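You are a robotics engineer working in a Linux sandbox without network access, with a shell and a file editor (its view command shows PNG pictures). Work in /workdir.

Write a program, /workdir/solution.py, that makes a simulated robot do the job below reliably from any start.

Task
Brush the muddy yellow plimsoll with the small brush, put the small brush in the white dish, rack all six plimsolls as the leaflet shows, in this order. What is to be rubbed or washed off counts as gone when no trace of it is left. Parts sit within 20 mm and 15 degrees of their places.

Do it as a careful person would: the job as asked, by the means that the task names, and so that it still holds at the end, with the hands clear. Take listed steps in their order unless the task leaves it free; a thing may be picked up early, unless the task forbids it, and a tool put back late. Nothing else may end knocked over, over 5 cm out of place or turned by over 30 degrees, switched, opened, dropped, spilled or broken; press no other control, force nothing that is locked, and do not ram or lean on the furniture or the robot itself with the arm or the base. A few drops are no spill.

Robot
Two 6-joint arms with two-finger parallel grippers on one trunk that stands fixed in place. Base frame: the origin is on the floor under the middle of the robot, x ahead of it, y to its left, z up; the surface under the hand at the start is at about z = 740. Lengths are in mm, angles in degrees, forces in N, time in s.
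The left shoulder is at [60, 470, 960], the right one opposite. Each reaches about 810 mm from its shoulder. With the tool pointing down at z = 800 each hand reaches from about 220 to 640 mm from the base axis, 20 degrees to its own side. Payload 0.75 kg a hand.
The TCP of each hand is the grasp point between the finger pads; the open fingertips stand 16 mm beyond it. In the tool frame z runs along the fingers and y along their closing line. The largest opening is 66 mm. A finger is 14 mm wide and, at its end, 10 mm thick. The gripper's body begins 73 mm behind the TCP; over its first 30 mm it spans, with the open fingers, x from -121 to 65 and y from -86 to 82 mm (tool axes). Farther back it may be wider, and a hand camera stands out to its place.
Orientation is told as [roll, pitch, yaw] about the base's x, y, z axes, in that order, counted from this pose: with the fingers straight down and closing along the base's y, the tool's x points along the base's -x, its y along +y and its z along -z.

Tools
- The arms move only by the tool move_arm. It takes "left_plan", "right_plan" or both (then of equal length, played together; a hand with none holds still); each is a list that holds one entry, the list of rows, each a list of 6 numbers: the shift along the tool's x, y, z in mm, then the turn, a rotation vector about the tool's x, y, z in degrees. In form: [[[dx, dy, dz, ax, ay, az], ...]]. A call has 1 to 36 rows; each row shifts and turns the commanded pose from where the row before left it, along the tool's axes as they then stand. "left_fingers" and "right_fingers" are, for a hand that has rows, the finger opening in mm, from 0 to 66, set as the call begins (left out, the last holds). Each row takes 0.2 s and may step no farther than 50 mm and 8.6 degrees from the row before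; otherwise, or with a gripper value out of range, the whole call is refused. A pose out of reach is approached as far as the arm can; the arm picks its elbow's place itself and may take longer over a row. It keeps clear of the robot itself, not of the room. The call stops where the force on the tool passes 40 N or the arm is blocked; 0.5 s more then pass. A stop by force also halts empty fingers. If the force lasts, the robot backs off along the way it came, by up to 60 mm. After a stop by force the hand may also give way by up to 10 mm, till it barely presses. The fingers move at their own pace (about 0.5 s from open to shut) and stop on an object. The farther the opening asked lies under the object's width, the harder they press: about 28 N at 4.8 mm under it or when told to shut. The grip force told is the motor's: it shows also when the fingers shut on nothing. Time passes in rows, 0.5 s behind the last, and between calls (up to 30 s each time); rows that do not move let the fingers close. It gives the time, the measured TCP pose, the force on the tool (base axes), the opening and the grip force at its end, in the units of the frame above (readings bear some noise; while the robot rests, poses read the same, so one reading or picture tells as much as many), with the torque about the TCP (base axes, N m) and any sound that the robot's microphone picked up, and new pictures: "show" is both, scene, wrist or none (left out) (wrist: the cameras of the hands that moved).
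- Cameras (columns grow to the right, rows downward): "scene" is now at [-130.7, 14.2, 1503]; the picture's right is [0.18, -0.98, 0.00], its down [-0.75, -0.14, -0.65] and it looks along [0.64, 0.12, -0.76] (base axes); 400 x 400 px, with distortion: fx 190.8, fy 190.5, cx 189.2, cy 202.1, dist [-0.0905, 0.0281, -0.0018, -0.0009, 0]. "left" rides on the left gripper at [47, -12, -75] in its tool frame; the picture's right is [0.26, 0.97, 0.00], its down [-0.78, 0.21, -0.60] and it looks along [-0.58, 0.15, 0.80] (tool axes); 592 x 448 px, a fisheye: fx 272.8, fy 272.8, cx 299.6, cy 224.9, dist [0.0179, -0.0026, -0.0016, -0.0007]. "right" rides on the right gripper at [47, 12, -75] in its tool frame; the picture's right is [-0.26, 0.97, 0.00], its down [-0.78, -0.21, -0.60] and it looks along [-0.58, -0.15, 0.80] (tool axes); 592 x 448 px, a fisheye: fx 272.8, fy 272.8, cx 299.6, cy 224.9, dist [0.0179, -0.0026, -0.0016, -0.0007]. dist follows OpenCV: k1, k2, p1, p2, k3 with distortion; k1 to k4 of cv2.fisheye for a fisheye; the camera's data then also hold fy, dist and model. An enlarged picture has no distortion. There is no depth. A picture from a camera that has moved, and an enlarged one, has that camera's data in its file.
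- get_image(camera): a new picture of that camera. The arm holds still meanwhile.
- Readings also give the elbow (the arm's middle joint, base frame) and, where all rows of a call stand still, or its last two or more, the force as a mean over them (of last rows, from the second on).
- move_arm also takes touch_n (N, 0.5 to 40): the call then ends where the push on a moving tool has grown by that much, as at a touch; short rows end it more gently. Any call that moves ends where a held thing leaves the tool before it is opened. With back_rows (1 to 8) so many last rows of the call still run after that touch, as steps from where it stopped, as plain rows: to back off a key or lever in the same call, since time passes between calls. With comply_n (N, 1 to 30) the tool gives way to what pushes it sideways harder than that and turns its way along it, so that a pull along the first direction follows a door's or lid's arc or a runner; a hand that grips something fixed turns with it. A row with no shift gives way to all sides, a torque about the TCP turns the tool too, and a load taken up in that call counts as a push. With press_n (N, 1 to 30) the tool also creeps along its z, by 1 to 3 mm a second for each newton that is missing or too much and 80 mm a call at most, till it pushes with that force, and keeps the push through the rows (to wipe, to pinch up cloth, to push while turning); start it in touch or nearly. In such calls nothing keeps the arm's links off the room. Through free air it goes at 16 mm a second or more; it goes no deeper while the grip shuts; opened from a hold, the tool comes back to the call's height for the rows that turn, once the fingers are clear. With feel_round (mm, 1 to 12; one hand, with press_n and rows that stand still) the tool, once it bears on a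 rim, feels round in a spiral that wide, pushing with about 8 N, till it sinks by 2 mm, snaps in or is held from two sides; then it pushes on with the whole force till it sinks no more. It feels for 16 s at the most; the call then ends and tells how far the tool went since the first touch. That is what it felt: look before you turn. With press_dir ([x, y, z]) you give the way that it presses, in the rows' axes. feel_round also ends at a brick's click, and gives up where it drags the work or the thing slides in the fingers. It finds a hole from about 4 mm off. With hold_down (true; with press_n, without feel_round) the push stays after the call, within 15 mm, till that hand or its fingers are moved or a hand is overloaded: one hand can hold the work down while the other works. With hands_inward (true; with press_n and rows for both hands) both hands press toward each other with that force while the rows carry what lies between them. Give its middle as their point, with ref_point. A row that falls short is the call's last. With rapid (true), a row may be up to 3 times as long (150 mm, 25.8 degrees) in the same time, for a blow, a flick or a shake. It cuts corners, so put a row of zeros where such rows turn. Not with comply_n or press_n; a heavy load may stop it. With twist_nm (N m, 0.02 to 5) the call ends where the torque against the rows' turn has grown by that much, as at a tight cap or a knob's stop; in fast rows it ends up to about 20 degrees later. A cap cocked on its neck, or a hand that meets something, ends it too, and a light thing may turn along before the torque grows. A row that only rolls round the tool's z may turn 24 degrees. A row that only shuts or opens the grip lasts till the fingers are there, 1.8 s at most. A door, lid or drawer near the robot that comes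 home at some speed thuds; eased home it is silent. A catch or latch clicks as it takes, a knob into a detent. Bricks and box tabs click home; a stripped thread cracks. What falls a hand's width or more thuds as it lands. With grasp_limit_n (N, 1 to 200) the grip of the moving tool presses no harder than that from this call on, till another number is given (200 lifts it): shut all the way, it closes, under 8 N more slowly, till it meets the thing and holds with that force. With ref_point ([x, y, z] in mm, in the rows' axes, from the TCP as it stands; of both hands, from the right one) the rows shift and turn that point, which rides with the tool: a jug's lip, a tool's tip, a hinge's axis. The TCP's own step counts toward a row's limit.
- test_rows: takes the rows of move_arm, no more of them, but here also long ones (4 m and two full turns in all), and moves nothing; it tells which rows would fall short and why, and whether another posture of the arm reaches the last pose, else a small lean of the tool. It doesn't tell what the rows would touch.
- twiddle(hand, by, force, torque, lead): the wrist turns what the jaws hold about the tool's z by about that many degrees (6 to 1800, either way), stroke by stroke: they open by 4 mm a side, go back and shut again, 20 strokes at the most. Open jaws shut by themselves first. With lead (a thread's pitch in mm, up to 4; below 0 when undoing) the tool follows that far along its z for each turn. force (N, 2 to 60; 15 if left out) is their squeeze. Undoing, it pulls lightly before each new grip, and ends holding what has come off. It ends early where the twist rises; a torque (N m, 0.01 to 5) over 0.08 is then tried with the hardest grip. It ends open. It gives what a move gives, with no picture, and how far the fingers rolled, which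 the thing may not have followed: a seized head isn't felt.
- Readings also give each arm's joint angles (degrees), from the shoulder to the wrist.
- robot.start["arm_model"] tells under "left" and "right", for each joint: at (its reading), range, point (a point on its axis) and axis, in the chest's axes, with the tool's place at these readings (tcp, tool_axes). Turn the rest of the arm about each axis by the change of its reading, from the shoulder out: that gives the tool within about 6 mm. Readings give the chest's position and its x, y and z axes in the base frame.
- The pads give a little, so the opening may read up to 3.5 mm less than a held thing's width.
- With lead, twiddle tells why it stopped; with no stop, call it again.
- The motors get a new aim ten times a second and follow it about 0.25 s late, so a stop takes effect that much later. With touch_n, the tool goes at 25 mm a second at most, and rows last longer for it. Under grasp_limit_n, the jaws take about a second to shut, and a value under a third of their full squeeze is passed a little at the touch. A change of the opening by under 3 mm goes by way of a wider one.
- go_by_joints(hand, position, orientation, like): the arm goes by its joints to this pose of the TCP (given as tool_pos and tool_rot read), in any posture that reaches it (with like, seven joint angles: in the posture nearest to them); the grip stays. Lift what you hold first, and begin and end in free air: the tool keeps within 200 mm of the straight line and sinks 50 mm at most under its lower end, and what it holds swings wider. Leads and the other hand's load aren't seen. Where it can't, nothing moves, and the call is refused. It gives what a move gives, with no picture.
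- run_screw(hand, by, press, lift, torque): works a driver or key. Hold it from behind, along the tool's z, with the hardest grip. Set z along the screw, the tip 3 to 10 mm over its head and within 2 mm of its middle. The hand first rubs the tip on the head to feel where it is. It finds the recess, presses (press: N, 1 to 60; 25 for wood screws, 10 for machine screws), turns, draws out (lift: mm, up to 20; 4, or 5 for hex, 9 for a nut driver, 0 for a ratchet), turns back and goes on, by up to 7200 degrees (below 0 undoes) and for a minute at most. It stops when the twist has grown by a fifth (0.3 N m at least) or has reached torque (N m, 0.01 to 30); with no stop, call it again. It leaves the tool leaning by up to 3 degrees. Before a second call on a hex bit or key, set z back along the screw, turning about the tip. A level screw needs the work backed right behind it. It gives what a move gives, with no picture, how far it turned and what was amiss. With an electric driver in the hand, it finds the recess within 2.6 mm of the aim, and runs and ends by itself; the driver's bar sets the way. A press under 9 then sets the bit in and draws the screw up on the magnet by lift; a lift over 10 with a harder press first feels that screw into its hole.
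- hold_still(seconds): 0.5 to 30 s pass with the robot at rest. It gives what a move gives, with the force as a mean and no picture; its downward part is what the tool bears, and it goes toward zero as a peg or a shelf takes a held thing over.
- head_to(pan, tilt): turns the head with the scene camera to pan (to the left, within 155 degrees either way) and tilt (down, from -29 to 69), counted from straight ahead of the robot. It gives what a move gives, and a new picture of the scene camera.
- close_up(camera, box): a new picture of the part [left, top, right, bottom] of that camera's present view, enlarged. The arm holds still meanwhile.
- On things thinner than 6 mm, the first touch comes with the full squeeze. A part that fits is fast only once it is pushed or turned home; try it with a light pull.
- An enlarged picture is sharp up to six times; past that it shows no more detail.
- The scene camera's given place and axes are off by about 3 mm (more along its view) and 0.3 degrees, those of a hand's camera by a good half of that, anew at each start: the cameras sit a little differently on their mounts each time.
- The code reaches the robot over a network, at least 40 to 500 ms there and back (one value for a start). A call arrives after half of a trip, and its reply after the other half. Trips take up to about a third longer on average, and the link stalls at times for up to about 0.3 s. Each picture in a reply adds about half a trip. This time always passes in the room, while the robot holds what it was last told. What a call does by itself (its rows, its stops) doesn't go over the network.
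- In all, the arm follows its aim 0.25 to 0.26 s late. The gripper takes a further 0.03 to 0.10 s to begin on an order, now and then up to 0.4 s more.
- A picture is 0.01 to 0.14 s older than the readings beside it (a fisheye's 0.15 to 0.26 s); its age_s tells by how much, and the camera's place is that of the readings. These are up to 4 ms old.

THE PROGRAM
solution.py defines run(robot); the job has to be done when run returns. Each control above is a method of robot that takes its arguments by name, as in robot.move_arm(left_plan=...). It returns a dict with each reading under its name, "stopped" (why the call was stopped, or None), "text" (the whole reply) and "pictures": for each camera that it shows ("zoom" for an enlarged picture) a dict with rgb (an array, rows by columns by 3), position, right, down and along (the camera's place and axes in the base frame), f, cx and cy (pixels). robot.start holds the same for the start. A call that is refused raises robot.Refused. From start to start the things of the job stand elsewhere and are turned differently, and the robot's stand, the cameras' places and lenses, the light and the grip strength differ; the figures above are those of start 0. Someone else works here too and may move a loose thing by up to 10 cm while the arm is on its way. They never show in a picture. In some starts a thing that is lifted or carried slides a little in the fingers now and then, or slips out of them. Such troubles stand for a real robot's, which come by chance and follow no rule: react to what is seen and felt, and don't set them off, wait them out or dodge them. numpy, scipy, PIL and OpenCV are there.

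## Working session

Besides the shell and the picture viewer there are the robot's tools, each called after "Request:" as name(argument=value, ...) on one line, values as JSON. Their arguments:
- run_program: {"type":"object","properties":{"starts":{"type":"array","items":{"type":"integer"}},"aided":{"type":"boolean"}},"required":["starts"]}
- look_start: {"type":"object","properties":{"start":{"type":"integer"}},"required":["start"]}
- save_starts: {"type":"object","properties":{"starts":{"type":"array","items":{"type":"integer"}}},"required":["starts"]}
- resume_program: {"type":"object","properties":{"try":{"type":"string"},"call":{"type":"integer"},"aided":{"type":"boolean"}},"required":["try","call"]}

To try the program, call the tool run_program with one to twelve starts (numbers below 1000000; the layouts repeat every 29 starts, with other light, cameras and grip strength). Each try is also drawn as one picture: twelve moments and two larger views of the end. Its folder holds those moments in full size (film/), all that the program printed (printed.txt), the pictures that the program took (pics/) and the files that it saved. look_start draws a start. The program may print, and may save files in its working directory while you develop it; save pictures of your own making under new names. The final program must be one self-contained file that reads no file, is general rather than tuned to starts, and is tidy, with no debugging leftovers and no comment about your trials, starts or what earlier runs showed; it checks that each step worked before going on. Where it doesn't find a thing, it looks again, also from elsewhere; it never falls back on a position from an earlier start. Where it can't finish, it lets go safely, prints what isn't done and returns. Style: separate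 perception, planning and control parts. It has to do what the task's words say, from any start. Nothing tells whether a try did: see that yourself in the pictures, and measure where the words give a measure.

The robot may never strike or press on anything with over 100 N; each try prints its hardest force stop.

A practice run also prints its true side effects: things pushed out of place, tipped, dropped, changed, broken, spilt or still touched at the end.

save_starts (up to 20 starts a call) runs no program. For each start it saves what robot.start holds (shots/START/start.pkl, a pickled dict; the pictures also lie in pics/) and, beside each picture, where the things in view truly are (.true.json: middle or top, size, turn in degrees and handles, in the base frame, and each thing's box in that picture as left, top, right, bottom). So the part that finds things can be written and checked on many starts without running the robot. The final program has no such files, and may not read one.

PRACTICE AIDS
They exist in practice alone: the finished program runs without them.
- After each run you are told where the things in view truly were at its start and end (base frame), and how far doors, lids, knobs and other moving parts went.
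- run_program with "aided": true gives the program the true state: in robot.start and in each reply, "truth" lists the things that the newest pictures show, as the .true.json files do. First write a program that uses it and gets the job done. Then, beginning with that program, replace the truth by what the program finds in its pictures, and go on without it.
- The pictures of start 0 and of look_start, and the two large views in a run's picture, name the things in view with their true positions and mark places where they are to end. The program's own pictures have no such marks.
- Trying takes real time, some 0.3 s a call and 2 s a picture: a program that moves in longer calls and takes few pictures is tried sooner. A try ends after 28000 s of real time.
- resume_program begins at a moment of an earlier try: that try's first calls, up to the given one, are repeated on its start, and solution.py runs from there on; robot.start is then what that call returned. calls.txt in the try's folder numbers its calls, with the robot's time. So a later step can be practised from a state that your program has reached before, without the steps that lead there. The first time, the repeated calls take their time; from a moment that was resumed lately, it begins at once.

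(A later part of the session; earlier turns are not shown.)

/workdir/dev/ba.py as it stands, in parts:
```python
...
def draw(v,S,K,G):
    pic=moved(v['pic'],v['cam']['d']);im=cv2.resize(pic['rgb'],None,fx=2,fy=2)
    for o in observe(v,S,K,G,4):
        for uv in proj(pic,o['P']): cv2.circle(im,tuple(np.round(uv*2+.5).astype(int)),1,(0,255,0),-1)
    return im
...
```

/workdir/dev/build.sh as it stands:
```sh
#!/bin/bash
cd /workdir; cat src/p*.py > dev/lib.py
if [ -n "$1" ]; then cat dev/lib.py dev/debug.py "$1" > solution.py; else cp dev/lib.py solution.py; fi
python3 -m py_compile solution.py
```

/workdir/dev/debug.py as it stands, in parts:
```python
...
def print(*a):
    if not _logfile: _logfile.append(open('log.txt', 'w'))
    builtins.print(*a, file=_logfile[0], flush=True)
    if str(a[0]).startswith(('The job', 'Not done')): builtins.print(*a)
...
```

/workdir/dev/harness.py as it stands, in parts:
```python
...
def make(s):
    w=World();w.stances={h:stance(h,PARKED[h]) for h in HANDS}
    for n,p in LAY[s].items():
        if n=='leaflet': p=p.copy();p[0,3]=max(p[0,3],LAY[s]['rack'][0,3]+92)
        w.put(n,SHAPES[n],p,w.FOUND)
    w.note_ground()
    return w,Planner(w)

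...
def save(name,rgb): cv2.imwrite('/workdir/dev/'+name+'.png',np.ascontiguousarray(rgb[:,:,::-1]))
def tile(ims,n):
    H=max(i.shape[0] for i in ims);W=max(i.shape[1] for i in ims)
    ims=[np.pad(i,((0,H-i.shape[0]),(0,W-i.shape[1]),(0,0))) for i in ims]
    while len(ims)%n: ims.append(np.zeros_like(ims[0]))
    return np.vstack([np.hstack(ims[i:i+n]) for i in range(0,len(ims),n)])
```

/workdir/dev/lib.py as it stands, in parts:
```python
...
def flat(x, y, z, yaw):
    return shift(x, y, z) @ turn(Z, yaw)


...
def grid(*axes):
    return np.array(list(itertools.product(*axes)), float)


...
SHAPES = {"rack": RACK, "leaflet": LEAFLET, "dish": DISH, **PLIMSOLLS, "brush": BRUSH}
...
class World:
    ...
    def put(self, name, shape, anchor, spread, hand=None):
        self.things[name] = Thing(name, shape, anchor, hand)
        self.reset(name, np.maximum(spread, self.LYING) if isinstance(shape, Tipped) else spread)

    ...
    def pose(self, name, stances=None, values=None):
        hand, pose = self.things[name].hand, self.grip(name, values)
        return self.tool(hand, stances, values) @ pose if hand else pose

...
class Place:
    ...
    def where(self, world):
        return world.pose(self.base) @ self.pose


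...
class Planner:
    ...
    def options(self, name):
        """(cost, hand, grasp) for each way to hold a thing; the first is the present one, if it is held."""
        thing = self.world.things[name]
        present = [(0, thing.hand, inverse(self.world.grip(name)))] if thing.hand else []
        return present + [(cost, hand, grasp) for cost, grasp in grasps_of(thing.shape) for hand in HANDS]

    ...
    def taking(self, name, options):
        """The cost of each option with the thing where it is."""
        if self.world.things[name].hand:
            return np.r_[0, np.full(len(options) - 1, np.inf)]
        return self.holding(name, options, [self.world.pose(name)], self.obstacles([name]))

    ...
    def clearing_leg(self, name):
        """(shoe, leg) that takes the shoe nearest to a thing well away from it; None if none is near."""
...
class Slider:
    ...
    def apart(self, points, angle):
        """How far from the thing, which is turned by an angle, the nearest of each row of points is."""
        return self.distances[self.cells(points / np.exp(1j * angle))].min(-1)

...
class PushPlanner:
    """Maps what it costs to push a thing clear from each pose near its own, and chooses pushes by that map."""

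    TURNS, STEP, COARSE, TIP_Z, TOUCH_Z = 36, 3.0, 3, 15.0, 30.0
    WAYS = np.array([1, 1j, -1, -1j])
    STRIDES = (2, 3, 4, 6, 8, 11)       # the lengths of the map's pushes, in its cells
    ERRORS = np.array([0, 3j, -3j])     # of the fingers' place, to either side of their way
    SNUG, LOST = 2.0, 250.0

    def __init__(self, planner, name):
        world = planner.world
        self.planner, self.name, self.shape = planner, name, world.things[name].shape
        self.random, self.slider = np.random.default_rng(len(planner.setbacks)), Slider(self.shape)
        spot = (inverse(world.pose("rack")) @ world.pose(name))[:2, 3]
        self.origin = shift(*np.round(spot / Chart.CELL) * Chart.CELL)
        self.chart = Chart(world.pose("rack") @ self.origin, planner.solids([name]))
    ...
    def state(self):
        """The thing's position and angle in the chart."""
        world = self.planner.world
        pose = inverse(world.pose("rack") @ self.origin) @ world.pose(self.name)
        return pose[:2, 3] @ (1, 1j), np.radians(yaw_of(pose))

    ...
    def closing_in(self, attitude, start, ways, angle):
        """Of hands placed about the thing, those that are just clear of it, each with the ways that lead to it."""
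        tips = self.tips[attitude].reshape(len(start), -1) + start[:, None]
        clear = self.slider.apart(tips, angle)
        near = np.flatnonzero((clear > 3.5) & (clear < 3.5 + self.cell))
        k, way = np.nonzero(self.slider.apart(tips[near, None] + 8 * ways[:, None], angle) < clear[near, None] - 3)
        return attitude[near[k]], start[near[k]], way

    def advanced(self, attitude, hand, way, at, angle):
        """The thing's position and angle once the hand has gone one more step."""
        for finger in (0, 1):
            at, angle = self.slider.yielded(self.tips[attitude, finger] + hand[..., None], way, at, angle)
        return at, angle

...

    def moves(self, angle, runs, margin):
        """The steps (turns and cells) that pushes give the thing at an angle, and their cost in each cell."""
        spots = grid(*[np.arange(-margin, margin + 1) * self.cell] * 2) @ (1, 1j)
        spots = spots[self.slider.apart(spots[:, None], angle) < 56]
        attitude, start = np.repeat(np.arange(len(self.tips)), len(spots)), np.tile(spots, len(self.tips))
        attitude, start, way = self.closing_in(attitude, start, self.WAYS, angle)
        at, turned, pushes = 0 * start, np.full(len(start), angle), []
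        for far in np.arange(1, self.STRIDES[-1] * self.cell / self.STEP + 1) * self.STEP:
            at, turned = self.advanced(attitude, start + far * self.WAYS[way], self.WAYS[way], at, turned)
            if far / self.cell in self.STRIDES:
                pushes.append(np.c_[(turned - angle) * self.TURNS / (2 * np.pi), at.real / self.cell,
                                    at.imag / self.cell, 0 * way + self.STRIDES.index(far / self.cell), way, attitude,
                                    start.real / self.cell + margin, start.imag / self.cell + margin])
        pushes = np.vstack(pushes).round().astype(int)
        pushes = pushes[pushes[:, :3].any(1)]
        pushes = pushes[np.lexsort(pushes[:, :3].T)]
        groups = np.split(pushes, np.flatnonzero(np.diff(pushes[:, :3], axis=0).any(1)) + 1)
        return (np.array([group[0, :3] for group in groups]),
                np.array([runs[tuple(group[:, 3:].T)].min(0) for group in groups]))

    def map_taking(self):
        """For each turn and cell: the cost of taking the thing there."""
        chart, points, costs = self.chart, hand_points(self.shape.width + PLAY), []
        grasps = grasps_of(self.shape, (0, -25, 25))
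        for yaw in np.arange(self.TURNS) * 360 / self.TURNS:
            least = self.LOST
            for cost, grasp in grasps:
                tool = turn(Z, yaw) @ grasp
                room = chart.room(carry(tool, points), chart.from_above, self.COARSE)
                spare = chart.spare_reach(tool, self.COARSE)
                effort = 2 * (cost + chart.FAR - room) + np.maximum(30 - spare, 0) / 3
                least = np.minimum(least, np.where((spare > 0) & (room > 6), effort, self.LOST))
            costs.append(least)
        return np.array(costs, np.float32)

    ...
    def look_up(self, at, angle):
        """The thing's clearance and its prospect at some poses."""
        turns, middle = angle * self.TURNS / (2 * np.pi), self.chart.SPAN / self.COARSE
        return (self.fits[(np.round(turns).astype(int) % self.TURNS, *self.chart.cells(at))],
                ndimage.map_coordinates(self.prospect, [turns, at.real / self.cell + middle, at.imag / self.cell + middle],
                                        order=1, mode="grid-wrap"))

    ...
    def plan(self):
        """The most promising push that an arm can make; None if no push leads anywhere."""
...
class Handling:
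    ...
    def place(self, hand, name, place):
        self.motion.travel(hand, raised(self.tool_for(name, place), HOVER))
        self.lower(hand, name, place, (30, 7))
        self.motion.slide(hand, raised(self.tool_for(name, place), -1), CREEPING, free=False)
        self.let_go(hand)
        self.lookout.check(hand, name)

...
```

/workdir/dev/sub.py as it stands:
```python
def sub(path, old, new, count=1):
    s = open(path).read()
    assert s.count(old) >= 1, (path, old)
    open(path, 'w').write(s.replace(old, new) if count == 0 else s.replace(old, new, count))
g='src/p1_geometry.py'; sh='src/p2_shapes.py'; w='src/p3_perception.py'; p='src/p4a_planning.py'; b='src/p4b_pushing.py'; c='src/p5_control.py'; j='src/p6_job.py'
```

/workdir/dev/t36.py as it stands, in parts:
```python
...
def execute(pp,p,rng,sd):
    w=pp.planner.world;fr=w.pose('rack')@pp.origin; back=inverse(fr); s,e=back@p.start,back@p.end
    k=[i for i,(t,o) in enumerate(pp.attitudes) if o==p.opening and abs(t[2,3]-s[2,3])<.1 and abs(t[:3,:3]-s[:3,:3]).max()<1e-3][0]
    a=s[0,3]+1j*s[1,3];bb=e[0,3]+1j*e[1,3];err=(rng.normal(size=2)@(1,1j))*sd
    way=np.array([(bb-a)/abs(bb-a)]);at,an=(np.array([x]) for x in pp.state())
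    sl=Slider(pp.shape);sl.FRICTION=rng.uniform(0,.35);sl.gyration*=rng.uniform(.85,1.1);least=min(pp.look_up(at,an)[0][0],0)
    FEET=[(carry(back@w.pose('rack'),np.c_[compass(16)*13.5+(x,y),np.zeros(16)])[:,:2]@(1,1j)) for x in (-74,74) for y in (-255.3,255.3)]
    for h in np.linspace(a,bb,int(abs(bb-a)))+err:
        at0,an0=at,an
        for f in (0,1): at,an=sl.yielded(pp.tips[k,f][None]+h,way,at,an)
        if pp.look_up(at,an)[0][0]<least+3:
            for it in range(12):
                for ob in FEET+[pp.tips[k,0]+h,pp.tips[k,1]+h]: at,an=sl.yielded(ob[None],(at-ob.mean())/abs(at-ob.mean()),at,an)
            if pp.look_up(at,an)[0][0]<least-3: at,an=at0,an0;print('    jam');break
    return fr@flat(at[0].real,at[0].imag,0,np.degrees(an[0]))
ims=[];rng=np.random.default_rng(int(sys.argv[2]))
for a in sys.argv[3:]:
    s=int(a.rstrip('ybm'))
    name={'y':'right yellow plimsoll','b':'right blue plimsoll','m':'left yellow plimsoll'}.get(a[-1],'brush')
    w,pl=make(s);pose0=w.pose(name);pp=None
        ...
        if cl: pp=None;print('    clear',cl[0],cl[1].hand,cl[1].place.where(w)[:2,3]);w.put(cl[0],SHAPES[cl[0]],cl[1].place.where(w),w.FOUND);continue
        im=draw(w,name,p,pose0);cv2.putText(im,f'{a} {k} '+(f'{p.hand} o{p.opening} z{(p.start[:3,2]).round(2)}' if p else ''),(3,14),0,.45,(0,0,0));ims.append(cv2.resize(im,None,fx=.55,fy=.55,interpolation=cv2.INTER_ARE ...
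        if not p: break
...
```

View /workdir/dev/m.png

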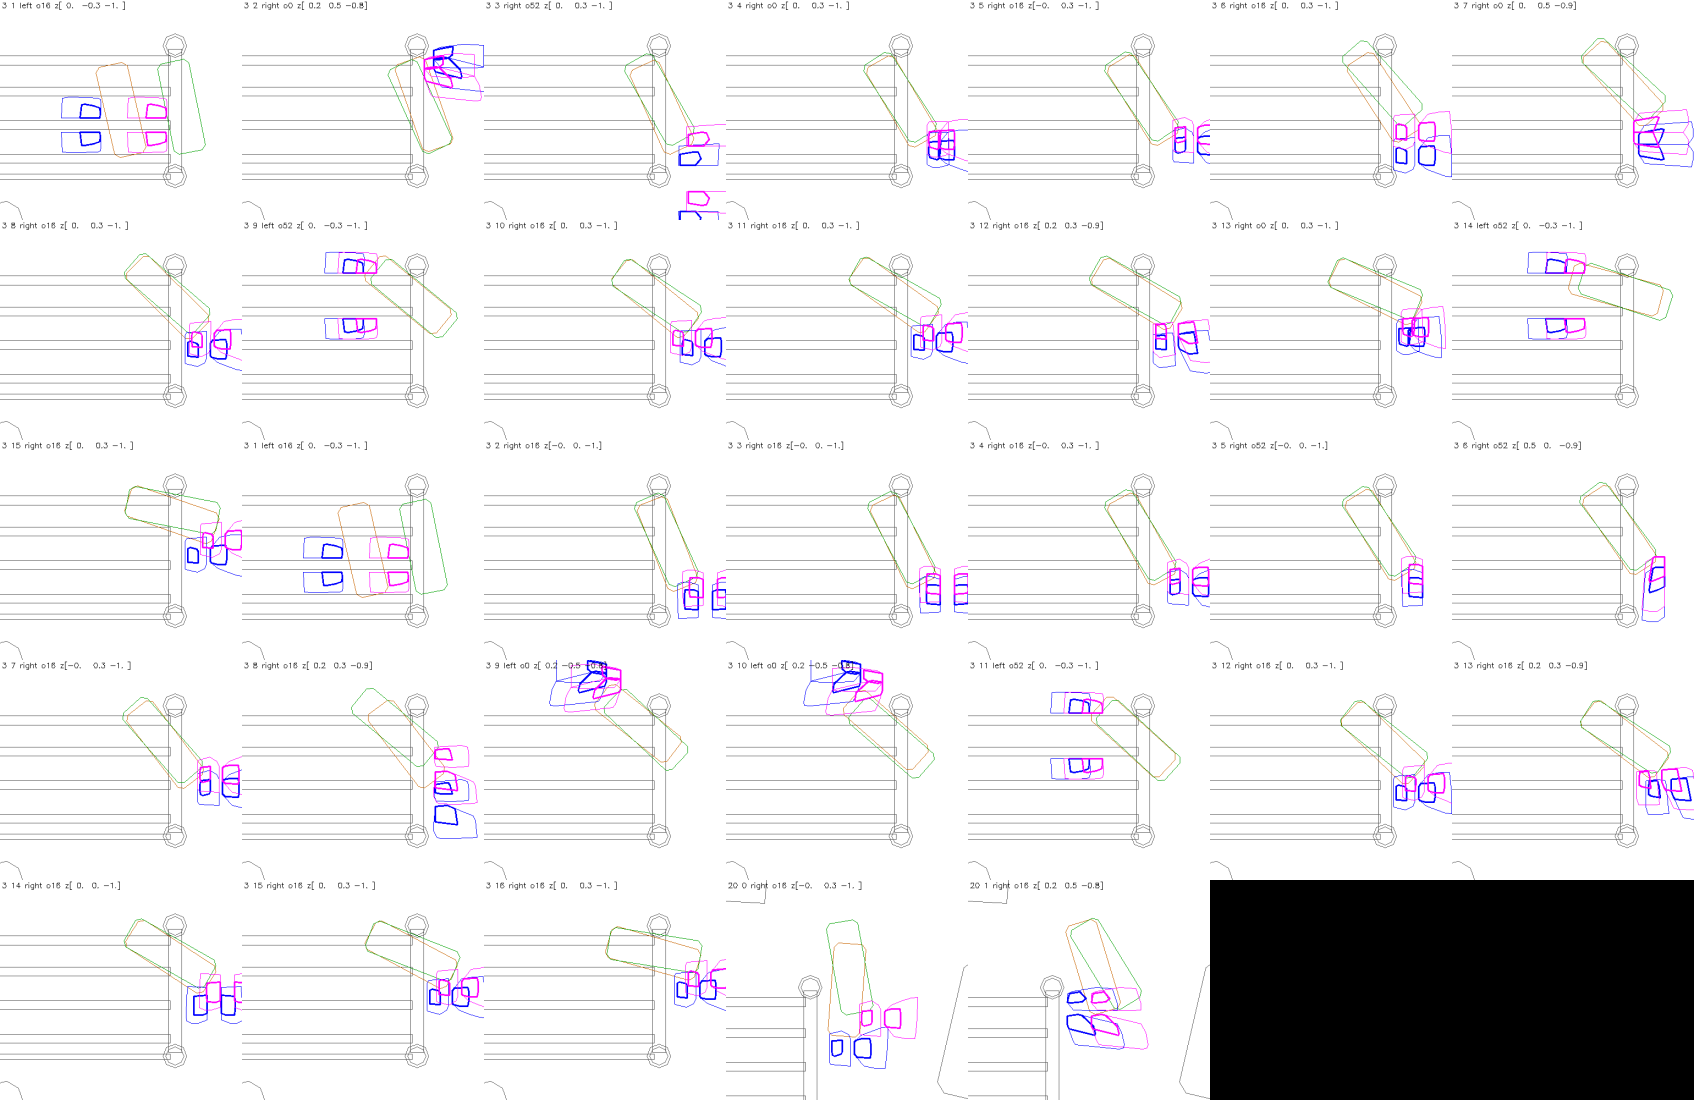

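View /workdir/dev/m2.png

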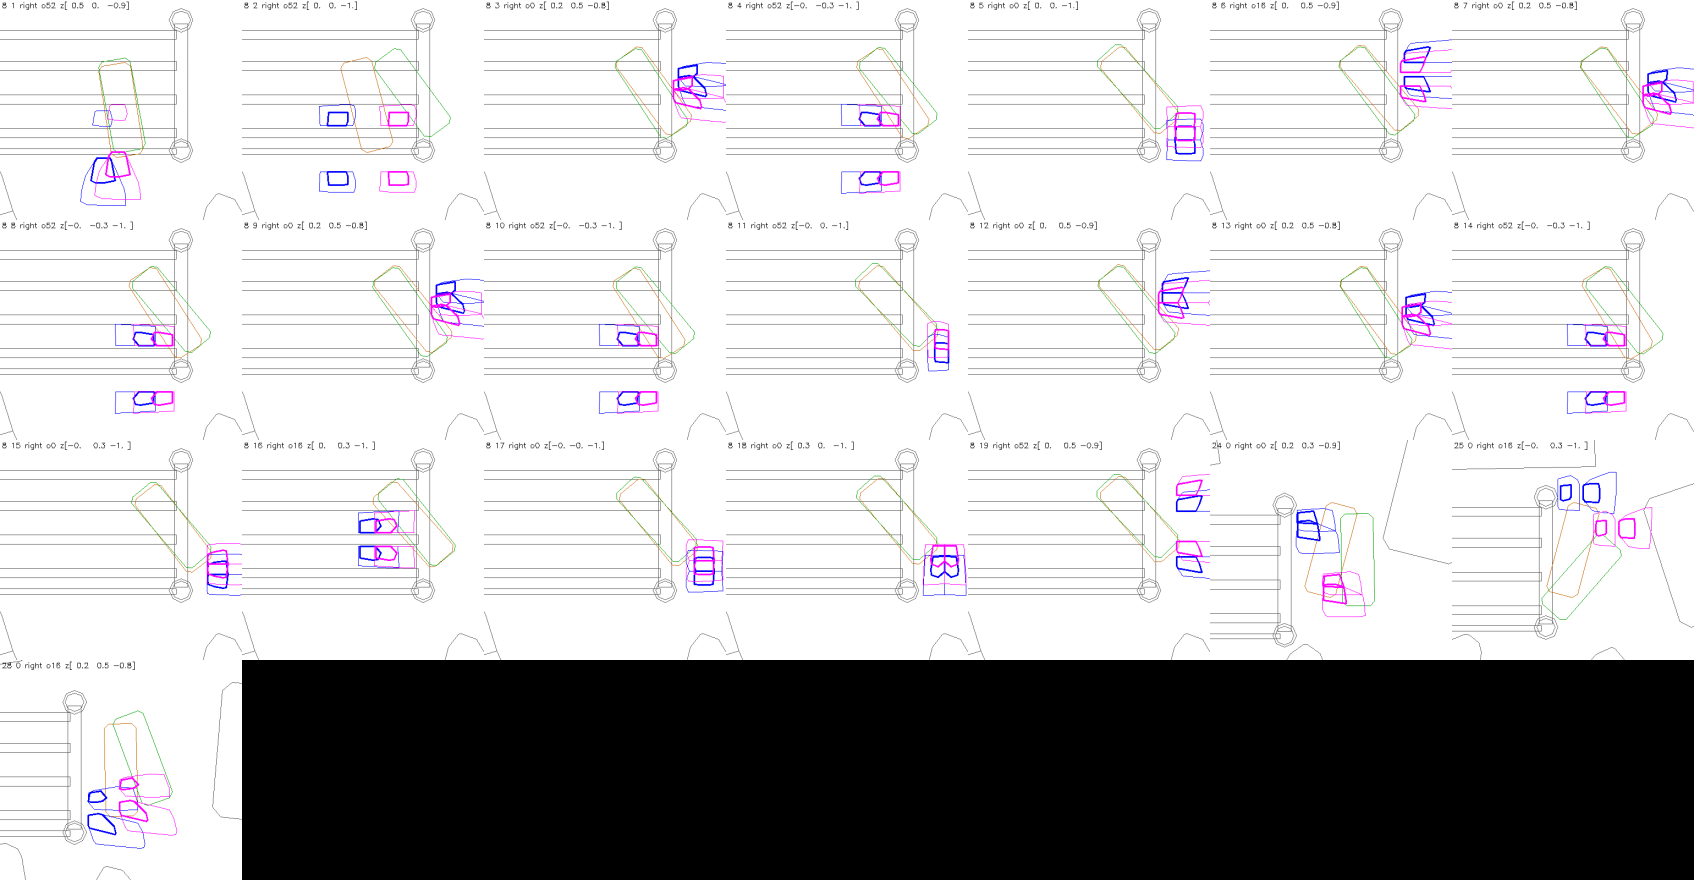

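```bash
cd /workdir && cat > /tmp/ed.py <<'EOF'
exec(open('/workdir/dev/sub.py').read())
s=open(b).read()
a=s.index("    def moves(self, angle, runs, margin):"); e=s.index("    def map_taking(self):")
s=s[:a]+'''    def moves(self, angle, runs, margin):
        """The steps (turns and cells) that pushes give the thing at an angle, and their cost in each cell.

        A push also costs as much as its outcome may differ from the whole step that stands for it.
        """
        spots = grid(*[np.arange(-margin, margin + 1) * self.cell] * 2) @ (1, 1j)
        spots = spots[self.slider.apart(spots[:, None], angle) < 56]
        attitude, start = np.repeat(np.arange(len(self.tips)), len(spots)), np.tile(spots, len(self.tips))
        attitude, start, way = self.closing_in(attitude, start, self.WAYS, angle)
        towards, pushes = self.WAYS[way, None], []
        at, turned = (np.full((len(start), 2), value) for value in (0j, angle))
        for far in np.arange(1, self.STRIDES[-1] * self.cell / self.STEP + 1) * self.STEP:
            hand = start[:, None] + (far + self.ERRORS[1:]) * towards
            at, turned = self.advanced(attitude[:, None], hand, towards, at, turned)
            if far / self.cell in self.STRIDES:
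                ends = np.dstack([(turned - angle) * self.TURNS / (2 * np.pi), at.real / self.cell, at.imag / self.cell])
                step = ends.mean(1, keepdims=True).round()
                doubt = np.linalg.norm(ends - step, axis=2).mean(1) * self.DOUBT
                pushes.append(np.c_[step[:, 0], doubt, 0 * way + self.STRIDES.index(far / self.cell), way, attitude,
                                    start.real / self.cell + margin, start.imag / self.cell + margin])
        pushes = np.vstack(pushes).round().astype(int)
        pushes = pushes[pushes[:, :3].any(1) & (pushes[:, 3] < 256 - self.LOST)]
        pushes = pushes[np.lexsort(pushes[:, :3].T)]
        groups = np.split(pushes, np.flatnonzero(np.diff(pushes[:, :3], axis=0).any(1)) + 1)
        return (np.array([group[0, :3] for group in groups]),
                np.array([(runs[tuple(group[:, 4:].T)] + group[:, 3, None, None].astype(np.uint8)).min(0)
                          for group in groups]))

'''+s[e:]
s=s.replace("SNUG, LOST = 2.0, 250.0","SNUG, DOUBT, LOST = 2.0, 14.0, 225.0")
open(b,'w').write(s)
EOF
python3 /tmp/ed.py; ./dev/build.sh; cat > dev/t48.py <<'EOF'
# closed loop with noise, many seeds on one map:  t48.py OUT NSEEDS LAYOUT [K=V ...]
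src=open('/workdir/dev/t36.py').read()
exec(src[:src.index('ims=[];rng')].replace("s,e=back@p.start,back@p.end","s,e=back@p.start,back@p.end"))
import copy
for kv in sys.argv[4:]:
    k,v=kv.split('=');setattr(PushPlanner,k,eval(v))
a=sys.argv[3];s=int(a.rstrip('ybm'));ims=[]
name={'y':'right yellow plimsoll','b':'right blue plimsoll','m':'left yellow plimsoll'}.get(a[-1],'brush')
w,pl=make(s);pose0=w.pose(name)
for _ in range(2):
    cl=pl.clearing_leg(name)
    if cl and s in (3,8): w.put(cl[0],SHAPES[cl[0]],cl[1].place.where(w),w.FOUND)
t0=time.time();pp=PushPlanner(pl,name);print('map time',round(time.time()-t0),flush=True)
res=[]
for seed in range(int(sys.argv[2])):
    rng=np.random.default_rng(seed);tr=[]
    w.put(name,SHAPES[name],pose0@flat(*rng.normal(size=2)*1.5,0,rng.normal()*1.5),w.FOUND)
    for k in range(14):
        c=pl.taking(name,pl.options(name)).min()
        if c<5 or abs(pp.state()[0])>110: break
        P=pp.plan()
        p=P and types.SimpleNamespace(hand=P.hand,opening=P.opening,start=P.start.where(w),end=P.end.where(w),outcome=P.outcome.where(w))
        tr.append(f'{pp.look_up(*[np.array([x]) for x in pp.state()])[1][0]:.0f}>{P and round(P.prospect)}')
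        if len(ims)<28:
            im=draw(w,name,p,pose0);cv2.putText(im,f'{seed} {k} '+(f'{p.hand} o{p.opening} z{(p.start[:3,2]).round(2)}' if p else ''),(3,14),0,.45,(0,0,0));ims.append(cv2.resize(im,None,fx=.45,fy=.45,interpolation=cv2.INTER_AREA))
        if not p: break
        w.put(name,SHAPES[name],execute(pp,p,rng,2.0),w.FOUND)
    print(a,seed,'pushes',k,'taking',round(c,1),' '.join(tr),flush=True)
save(sys.argv[1],tile(ims,7))
EOF
sed -i "s/;print('    jam')//" dev/t36.py
(OMP_NUM_THREADS=1 python3 dev/t48.py m 8 3 > /tmp/a.txt &  OMP_NUM_THREADS=1 python3 dev/t48.py m2 8 8 > /tmp/b.txt; wait); cat /tmp/a.txt /tmp/b.txt
```

```text
map time 34
3 0 pushes 13 taking inf 146>104 100>95 124>104 87>92 109>106 127>117 116>98 83>76 85>84 95>93 100>101 100>98 108>104 117>108
3 1 pushes 8 taking 4.8 147>103 105>101 101>84 75>69 65>44 57>52 59>51 48>30
3 2 pushes 13 taking inf 145>104 101>85 84>80 83>83 86>90 91>78 106>104 110>105 100>88 93>88 96>82 78>67 67>43 43>34
3 3 pushes 8 taking 3.3 144>106 75>66 93>73 81>71 70>61 57>47 51>41 40>19
3 4 pushes 10 taking 1.1 145>103 94>89 130>105 102>102 134>114 104>100 94>77 82>79 78>71 43>9
3 5 pushes 12 taking 1.8 143>104 115>109 138>112 103>99 101>98 127>112 110>104 105>87 70>70 69>46 49>30 26>15
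3 6 pushes 9 taking 1.2 148>104 117>106 133>105 93>90 86>74 68>59 49>40 42>27 23>8
3 7 pushes 13 taking 5.0 146>105 97>94 117>113 113>115 116>111 135>121 116>98 102>93 90>71 69>58 60>50 52>46 43>30 32>25
map time 35
8 0 pushes 12 taking inf 186>177 174>122 122>128 122>128 129>136 136>137 138>113 113>121 117>113 99>48 179>185 191>187 223>None
8 1 pushes 11 taking inf 186>172 176>159 159>119 109>113 111>108 110>108 130>130 163>173 168>171 171>176 182>194 206>None
8 2 pushes 13 taking inf 186>176 185>178 173>123 123>127 127>104 113>119 119>123 127>106 108>114 115>112 105>104 123>131 124>133 127>131
8 3 pushes 10 taking inf 179>152 147>108 116>124 123>116 114>113 120>126 120>108 150>154 163>163 192>200 203>None
8 4 pushes 6 taking inf 183>176 174>127 114>122 124>115 109>49 191>183 222>None
8 5 pushes 13 taking inf 185>174 172>121 124>106 102>109 106>109 120>116 112>110 119>123 145>142 169>170 175>180 189>200 194>200 200>203
8 6 pushes 9 taking 2.7 188>172 173>115 113>118 112>120 130>121 116>108 118>105 108>69 48>29
8 7 pushes 13 taking inf 187>177 177>121 128>135 136>133 125>127 125>127 123>121 162>171 168>176 171>179 178>178 169>170 195>200 196>196
```

View /workdir/dev/m2.png

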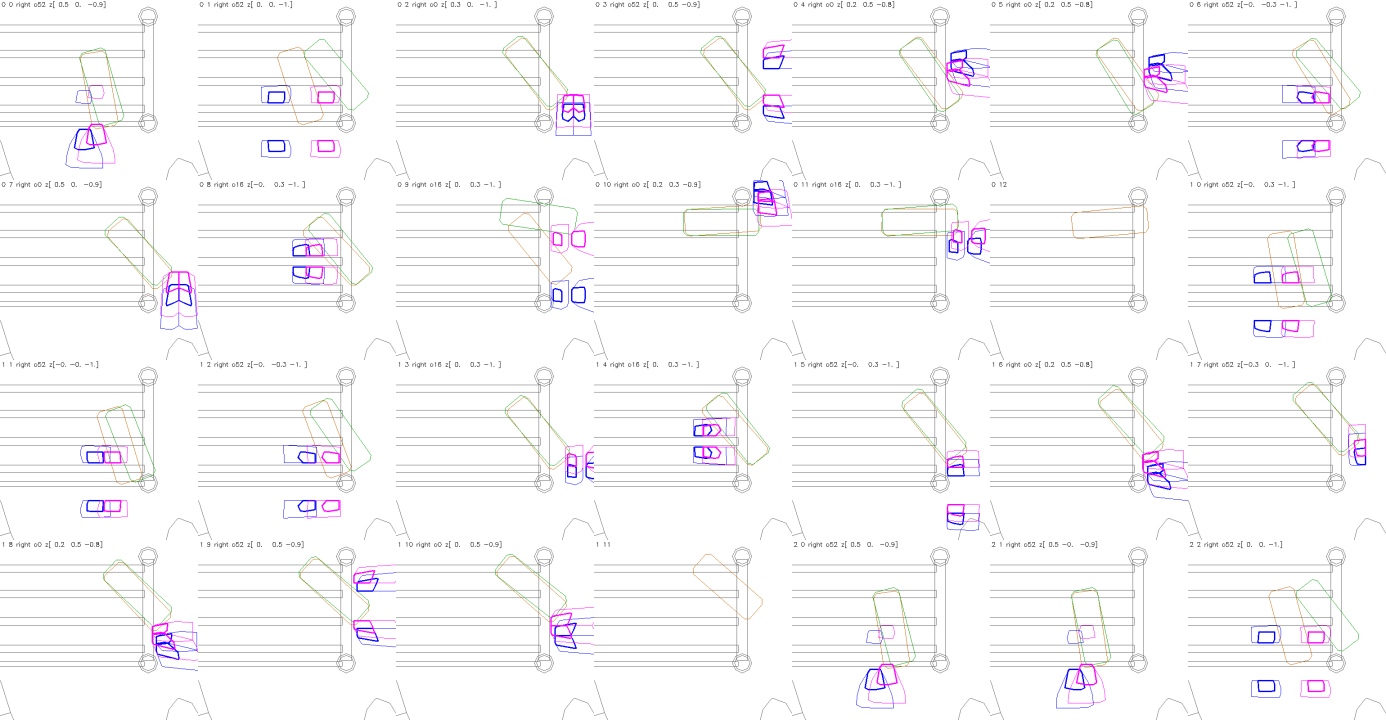

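```bash
cd /workdir && cat src/p5_control.py
```

```text
# =============================================================================
# Control: the arms
# =============================================================================

BRISK, CAREFUL, SCRUBBING, CREEPING = 35.0, 14.0, 10.0, 5.0      # mm a row
MOST_ROWS, STILL = 36, [0.0] * 6
SUNK = 10.0     # how far a thing that has slid is taken to hang below its first hold


def between(a, b):
    """Joint angles in small steps from a, exclusive, to b."""
    return np.linspace(a, b, int(abs(b - a).max() / 0.5) + 2)[1:]


class Arm:
    """Turns joint paths into rows, leading each joint by the lag that its friction causes."""

    def __init__(self, hand):
        self.hand, self.opening, self.opening_sent = hand, FULLY_OPEN, None
        self.learnt = np.zeros((2, 6))

    def lag(self, joints):
        """Command less reading when running forwards and backwards; the shoulder's grows with the reach."""
        reach = np.hypot(*(tool_at(self.hand, joints) - SHOULDER[self.hand])[:2, 3]) / 500
        return self.learnt + [[0.1, 0.35 - 0.7 * reach, 0.15, 0.2, 0.2, 0.2],
                              [-0.1, -0.25 - 1.55 * reach, -0.7, -0.2, -0.25, -0.2]]

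    def rest_at(self, stance, stopped):
        """Take the command to be where the arm stands; after a stop that is only roughly so."""
        self.aim, self.aimed, self.run, self.stopped = stance.tool, stance.joints, np.zeros(6), stopped

    def rows(self, stance, path, pace):
        """Rows along the waypoints, of at most `pace` mm each and slowing down at the end."""
        aims, lead, self.run = [self.aimed], self.aimed - stance.joints, np.zeros(6)
        way = np.zeros(6)
        for a, b in zip([stance.joints] + path, path):
            self.run = np.where(self.run * (b - a) < 0, 0, self.run) + b - a
            way = np.where(abs(self.run) > 0.15, np.sign(self.run), way)
            aims += list(between(a, b) + np.select([way > 0, way < 0], self.lag(b), lead))
        fine = [self.aim] + [tool_at(self.hand, joints) for a, b in zip(aims, aims[1:]) for joints in between(a, b)]
        steps = np.array([gap(a, b) for a, b in zip(fine, fine[1:])])
        done = np.r_[0, np.cumsum(np.maximum(steps[:, 0] / pace, steps[:, 1] / min(7.5, pace / 3)))]
        sizes = np.r_[0.5, np.ones(max(0, int(done[-1]))), 0.5, 0.2]
        rows = []
        for place in np.interp(np.cumsum(sizes) / sizes.sum() * done[-1], done, np.arange(len(fine))):
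            k = min(int(place), len(fine) - 2)
            aim = blend(fine[k], fine[k + 1], place - k)
            rows.append(step_between(self.aim, aim).tolist())
            self.aim = aim
        self.aimed = aims[-1]
        return rows

    def learn(self, stance):
        """Joints that have just run some way show their lag in that direction."""
        surplus = self.aimed - stance.joints - self.lag(stance.joints)
        self.learnt = np.clip(self.learnt + np.array([self.run > 0.8, self.run < -0.8]) * surplus / 2, -0.7, 0.7)


class Motion:
    """Moves the hands and keeps the world's record of how they stand."""

    def __init__(self, robot, world, planner):
        self.robot, self.world, self.planner = robot, world, planner
        self.arms = {hand: Arm(hand) for hand in HANDS}
        self.note(robot.start)
        for hand in HANDS:
            self.take_over(hand)

    def note(self, reply):
        self.reading, self.world.stances = reply, {hand: Stance(reply, hand) for hand in HANDS}

    def take_over(self, hand):
        """Send an arm to where it stands, which makes its commanded pose known."""
        position, orientation, joints = (list(self.reading[f"{hand}_{key}"])
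                                         for key in ("tool_pos", "tool_rot", "joint angles"))
        self.arms[hand].rest_at(self.world.stances[hand], stopped=False)
        self.note(self.robot.go_by_joints(hand=hand, position=position, orientation=orientation, like=joints))

    def send(self, hand, rows, **options):
        arm = self.arms[hand]
        for first in range(0, len(rows), MOST_ROWS):
            orders = {f"{hand}_plan": [rows[first:first + MOST_ROWS]]}
            if arm.opening != arm.opening_sent:
                orders[f"{hand}_fingers"] = arm.opening_sent = float(arm.opening)
            reply = self.robot.move_arm(**orders, **options)
            self.note(reply)
            if reply["stopped"] or "out of reach" in reply["text"]:
                arm.rest_at(self.world.stances[hand], stopped=True)
                raise Trouble(f"the {hand} arm stopped: {reply['stopped'] or 'out of reach'}")
        return reply

    def follow(self, hand, path, pace, free=True):
        """Go along joint waypoints; only moves through free air tell the joints' lag."""
        arm = self.arms[hand]
        self.send(hand, arm.rows(self.world.stances[hand], path, pace) + [STILL] * 2)
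        if free and not arm.stopped:
            arm.learn(self.world.stances[hand])

    def travel(self, hand, tool):
        self.follow(hand, self.planner.route(hand, tool, self.arms[hand].opening), BRISK)

    def slide(self, hand, tool, pace=CAREFUL, free=True):
        self.follow(hand, self.planner.line(hand, [tool]), pace, free)

    def settle(self, hand, tool, pace=CAREFUL):
        """Go straight to a pose, and correct once if the hand is not there."""
        for _ in range(2):
            self.slide(hand, tool, pace)
            miss = gap(self.world.tool(hand), tool)[0]
            if miss > 12:
                raise Trouble(f"the {hand} hand is held up {miss:.0f} mm short of its aim")
            if miss < 3.5:
                return

    def fingers(self, hand, opening):
        self.arms[hand].opening = opening
        self.send(hand, [STILL] * 4)
        return self.world.stances[hand].opening

    def rise(self, hand, but=()):
        """Draw the hand and its load up, sliding out first from under whatever is above them."""
        aside = self.planner.way_up(hand, but)
        if aside is None and self.world.held_by(hand):
            raise Trouble(f"the {self.world.held_by(hand)} can't be lifted from where it is")
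        if aside is not None and max(gap(aside, self.world.tool(hand))) > 1:
            self.slide(hand, raised(aside, 1), CREEPING, free=False)
        self.slide(hand, raised(self.world.tool(hand), HOVER))

    def park(self, hand):
        pose = self.planner.out_of_the_way(hand)
        if gap(self.world.tool(hand), pose)[0] > 40:
            self.travel(hand, pose)


# =============================================================================
# Control: the cameras
# =============================================================================

WORK_AREA = grid((170, 760), (-520, 720), [TABLE_Z])


class Lookout:
    """Takes pictures and keeps the world up to date with them."""

    def __init__(self, robot, world, planner, motion):
        self.robot, self.world, self.planner, self.motion = robot, world, planner, motion
        self.head = View("scene", robot.start["pictures"]["scene"], world.stances)
        for hand in HANDS:
            camera = View(hand, robot.start["pictures"][hand], world.stances).pose
            world.mounts[hand] = inverse(pose_read(robot.start, hand)) @ camera

    def from_hand(self, hand):
        return self.world.view(hand, self.motion.send(hand, [STILL], show="wrist")["pictures"][hand])

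    def zoom(self, whole, points, least):
        """An enlarged square of a camera's picture around the points, at least so many pixels wide."""
        pixels = whole.pixels(carry(inverse(self.world.camera(whole)), points))
        size = np.array(whole.rgb.shape[1::-1])
        side = min(max(least, np.ptp(pixels, axis=0).max()), size.min())
        corner = np.clip((pixels.min(0) + pixels.max(0) - side) / 2, 0, size - side)
        reply = self.robot.close_up(camera=whole.camera, box=[int(v) for v in (*corner, *(corner + side))])
        return self.world.view(whole.camera, reply["pictures"]["zoom"])

    def close_view(self, point, taken):
        """The sharpest picture of a place from the head; one already taken, if it is well inside that."""
        for view in taken:
            pixel = view.pixels(carry(inverse(self.world.camera(view)), point))
            if abs(pixel / view.rgb.shape[1::-1] - 0.5).max() < 0.24:
                return view
        taken.append(self.zoom(self.head, [point], 66))
        return taken[-1]

    def missing(self):
        return [name for name in SHAPES if name not in self.world.things]

    def find_from_head(self, name, overview, taken):
        world, tried = self.world, []
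        if name in ("rack", "leaflet"):
            return world.search(overview, name, 0.5)
        for shape, level in world.rests(name):
            for guess in world.guesses(overview, name, shape, level):
                view = self.close_view(guess[:3, 3], taken)
                if view not in tried and world.search(view, name, 0.76):
                    return True
                tried.append(view)
        return False

    def survey(self):
        """From the head: forget what is gone from its place, and seek all that isn't known."""
        world, taken = self.world, []
        for name in [name for name, thing in world.things.items() if thing.shape not in (RACK, LEAFLET)]:
            if not world.things[name].hand:
                world.loosen(name, World.NUDGED)
                if world.observe(self.close_view(world.pose(name)[:3, 3], taken)).lacks(name):
                    world.forget(name)
        if self.missing():
            overview, seen = self.zoom(self.head, WORK_AREA, 100), len(taken)
            for name in self.missing():
                self.find_from_head(name, overview, taken)
            for view in taken[seen:]:
                world.observe(view)

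    def seek_in(self, view):
        """Seek all that is missing in a hand's picture."""
        for name in self.missing():
            if name != "leaflet":
                self.world.search(view, name, 0.76)
        return not set(self.missing()) - {"leaflet"}

    def roam(self, hands):
        """Seek what is missing with the hands' cameras: where it last was, then along the rack."""
        world = self.world
        spots = [world.last_seen[name] for name in self.missing() if name in world.last_seen]
        spots += list(carry(world.pose("rack"), grid((0, -170), (-220, 220, 0, -400, 400), [0])))
        for spot in spots:
            hand = min(hands, key=lambda hand: np.linalg.norm(SHOULDER[hand][:3, 3] - spot))
            self.motion.park(other(hand))
            for tool in self.planner.lookouts(hand, spot):
                self.motion.travel(hand, tool)
                view = self.from_hand(hand)
                world.observe(view)
                if self.seek_in(view):
                    return
        raise Trouble("not found: the " + " and the ".join(self.missing()))

    def calibrate(self, hand):
        """Learn an arm's errors, by looking from three sides at the shoes nearest to it."""
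        spots = sorted((self.world.pose(name)[:3, 3] for name in PLIMSOLLS if name in self.world.things),
                       key=lambda spot: np.linalg.norm(spot - SHOULDER[hand][:3, 3]))
        known = 0
        for tool in self.planner.lookouts(hand, np.mean(spots[:3] or [self.world.pose("rack")[:3, 3]], axis=0)):
            self.motion.travel(hand, tool)
            view = self.from_hand(hand)
            known += bool(self.world.observe(view) if known else self.world.calibrate(view))
        if known < 2:
            raise Trouble(f"the {hand} camera's pictures don't match the head's")

    def check(self, hand, name, needed=True):
        """Look with the hand: a thing, and those near the hand, have to be where they are thought to be."""
        world, view = self.world, self.from_hand(hand)
        fit = world.follow(view, name)
        if world.things[name].hand and fit.share(name) < 0.4:
            world.things[name].loose = True
            raise Trouble(f"the {name} can't be made out in the {hand} hand")
        gone = [key for key, thing in world.things.items() if thing.shape not in (RACK, LEAFLET) and not thing.hand
                and (not fit.shows(key) if key == name and needed else
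                     fit.lacks(key) and np.linalg.norm((world.pose(key) - world.tool(hand))[:2, 3]) < 150)]
        if gone:
            for key in gone:
                world.forget(key)
            self.seek_in(view)
            raise Trouble("not where it was: the " + " and the ".join(gone))
        return view

    def mud_from_head(self, name):
        """How much mud the head's camera sees on a shoe's toe, with the hands out of the way."""
        for hand in HANDS:
            self.motion.park(hand)
        view = self.close_view(self.world.pose(name)[:3, 3], [])
        if not self.world.follow(view, name).shows(name):
            raise Trouble(f"the {name} is not where it was")
        return self.world.mud(view, name)

    def mud(self, hand, name):
        """Find where a shoe has got to, and how much mud there is on its toe: with a hand's camera if it can."""
        world = self.world
        for _ in range(2):
            expected, viewpoint = world.pose(name), self.planner.viewpoint(hand, name)
            if viewpoint is None:
                break
            self.motion.travel(hand, viewpoint)
            whole = self.check(hand, name)
            close = self.zoom(whole, carry(world.pose(name), grid((5, 90), (-40, 40), [27])), 75)
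            if world.observe(close).shows(name) and toe_shift(expected, world.pose(name)) < 10:
                return world.mud(close, name)
        return self.mud_from_head(name)


# =============================================================================
# Control: pushing, taking, brushing and leaving
# =============================================================================

class Handling:
    def __init__(self, world, planner, motion, lookout):
        self.world, self.planner, self.motion, self.lookout = world, planner, motion, lookout
        self.grips, self.widths = {}, {}    # per hand, as the fingers shut

    def push(self, name, push):
        """Come down beside a thing, push it, and see where it has got to."""
        world, motion, hand, before = self.world, self.motion, push.hand, self.world.pose(name)
        motion.arms[hand].opening = push.opening
        motion.travel(hand, raised(push.start.where(world), HOVER))
        world.loosen(name, World.NUDGED)
        for height, pace in ((56, CAREFUL), (0, CREEPING)):
            self.lookout.check(hand, name, needed=False)
            if max(gap(before, world.pose(name))) > 4:
                return
            motion.settle(hand, raised(push.start.where(world), height), pace)
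        start, end = push.start.where(world), push.end.where(world)
        motion.slide(hand, end, CREEPING, free=False)
        world.put(name, world.things[name].shape, push.outcome.where(world), World.UNKNOWN)
        motion.slide(hand, blend(end, start, min(1, 5 / gap(end, start)[0])), CREEPING, free=False)
        motion.rise(hand, [name])
        world.forget(name)
        motion.fingers(hand, FULLY_OPEN)
        if not self.lookout.seek_in(self.lookout.from_hand(hand)):
            self.lookout.roam([hand])

    def pick(self, hand, name, grasp):
        """Come down on a thing, looking on the way, shut the fingers on it and lift it."""
        world, motion = self.world, self.motion
        shape, before = world.things[name].shape, world.pose(name)
        motion.arms[hand].opening = shape.width + PLAY
        motion.travel(hand, raised(before @ grasp, HOVER))
        world.loosen(name, World.NUDGED)
        for height in (38, 0):
            self.lookout.check(hand, name)
            if max(gap(before, world.pose(name))) > 8:
                raise Trouble(f"the {name} lies otherwise than was thought")
            motion.settle(hand, raised(world.pose(name) @ grasp, height))
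        pose, width = world.pose(name), motion.fingers(hand, 0)
        if abs(width - shape.width) > 9:
            raise Trouble(f"the fingers shut to {width:.0f} mm on the {name}")
        self.grips[hand], self.widths[hand] = inverse(world.tool(hand)) @ pose, width
        world.put(name, shape, self.grips[hand], World.IN_HAND, hand)
        motion.rise(hand)
        self.check_hold(hand, name, 3)

    def check_hold(self, hand, name, play):
        """Look at a held thing; the fingers must not have shut by more than some play since they took it."""
        if self.world.stances[hand].opening < self.widths[hand] - play:
            self.world.things[name].loose = True
            raise Trouble(f"the {name} has slid in the {hand} hand")
        self.lookout.check(hand, name)

    def tool_for(self, name, place):
        return place.where(self.world) @ inverse(self.world.grip(name))

    def lower(self, hand, name, place, heights):
        """Bring a held thing over a place and down by stages, looking before each."""
        for height in heights:
            self.check_hold(hand, name, 6)
            self.motion.settle(hand, raised(self.tool_for(name, place), height))

    def let_go(self, hand):
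        """Open the fingers a little and draw them up."""
        world, name = self.world, self.world.held_by(hand)
        pose = world.pose(name)
        self.motion.fingers(hand, min(FULLY_OPEN, world.stances[hand].opening + 12))
        world.put(name, world.things[name].shape, flat(*pose[:3, 3], yaw_of(pose)), World.LET_GO)
        self.motion.slide(hand, raised(world.tool(hand), HOVER))

    def place(self, hand, name, place):
        self.motion.travel(hand, raised(self.tool_for(name, place), HOVER))
        self.lower(hand, name, place, (30, 7))
        self.motion.slide(hand, raised(self.tool_for(name, place), -1), CREEPING, free=False)
        self.let_go(hand)
        self.lookout.check(hand, name)

    def roll_up(self, hand, name, place):
        """Set a thing down nearly upright and draw the hand off sideways; the upper finger tips it the rest."""
        world, motion = self.world, self.motion
        motion.travel(hand, raised(self.tool_for(name, place), HOVER))
        motion.settle(hand, self.tool_for(name, place))
        motion.slide(hand, raised(world.tool(hand), -self.planner.headroom(hand)), CREEPING, free=False)
        motion.fingers(hand, world.stances[hand].opening + 8)
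        world.forget(name)
        away = shift(*place.where(world)[:3, :3] @ place.sweep[-1]) @ world.tool(hand)
        motion.slide(hand, raised(away, 2), CREEPING, free=False)
        motion.slide(hand, raised(away, HOVER))

    def scrub(self, hand, place, depth):
        """Bear on a place with the bristles and go to and fro; the soft joints turn depth into force."""
        self.motion.travel(hand, raised(self.tool_for("brush", place), 40))
        self.lower(hand, "brush", place, [12])
        tool, along = raised(self.tool_for("brush", place), -depth), place.where(self.world)[:3, X] * STROKE
        self.motion.slide(hand, tool, CREEPING, free=False)
        self.world.loosen(place.base, World.SHOVED)
        strokes = [shift(*along * side) @ tool for side in (1, -1) * 3 + (0,)]
        self.motion.follow(hand, self.planner.line(hand, strokes), SCRUBBING, free=False)
        self.motion.slide(hand, raised(tool, depth + 40))

    def set_down(self, hand):
        """Lower what the hand holds till it lands, and let go; a thing that has swung levels itself."""
        name = self.world.held_by(hand)
        self.motion.slide(hand, raised(self.world.tool(hand), -self.planner.headroom(hand)), SCRUBBING, free=False)
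        self.let_go(hand)
        self.world.forget(name)

    def rescue(self, hand, name):
        """Get a thing that may fall onto the table, by the shortest way and without relying on pictures."""
        world = self.world
        world.things[name] = replace(world.things[name], anchor=self.grips[hand] @ shift(z=-SUNK))
        world.reset(name, World.IN_HAND)
        if world.pose(name)[Z, 3] - self.planner.headroom(hand) > TABLE_Z + 10:
            place = self.planner.place_nearby(name)
            if place:
                self.motion.travel(hand, raised(self.tool_for(name, place), HOVER))
        self.set_down(hand)

    def set_aside(self, hand):
        """Put what the hand holds down in a free place nearby."""
        name = self.world.held_by(hand)
        place = self.planner.place_nearby(name) if name else None
        if place:
            self.place(hand, name, place)
        elif name:
            self.set_down(hand)

    def withdraw(self, hand):
        """After trouble: see to what the hand has lost or is losing, free the fingers, and get clear."""
        world, motion, name = self.world, self.motion, self.world.held_by(hand)
        if name and world.stances[hand].opening < 15:
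            print(f"the {name} has slipped out of the {hand} hand")
            world.forget(name)
        elif name and world.things[name].loose:
            self.rescue(hand, name)
        elif name and self.planner.way_up(hand) is None:
            self.set_down(hand)
        name, opening = world.held_by(hand), world.stances[hand].opening
        if not name and motion.arms[hand].opening < opening - 3:
            motion.fingers(hand, min(FULLY_OPEN, opening + 12))
        if self.planner.obstacles([name]).clearance(world.tool(hand), self.planner.bulk(hand, opening), 40) < 35:
            motion.rise(hand)
        if motion.arms[hand].stopped:
            motion.take_over(hand)
```

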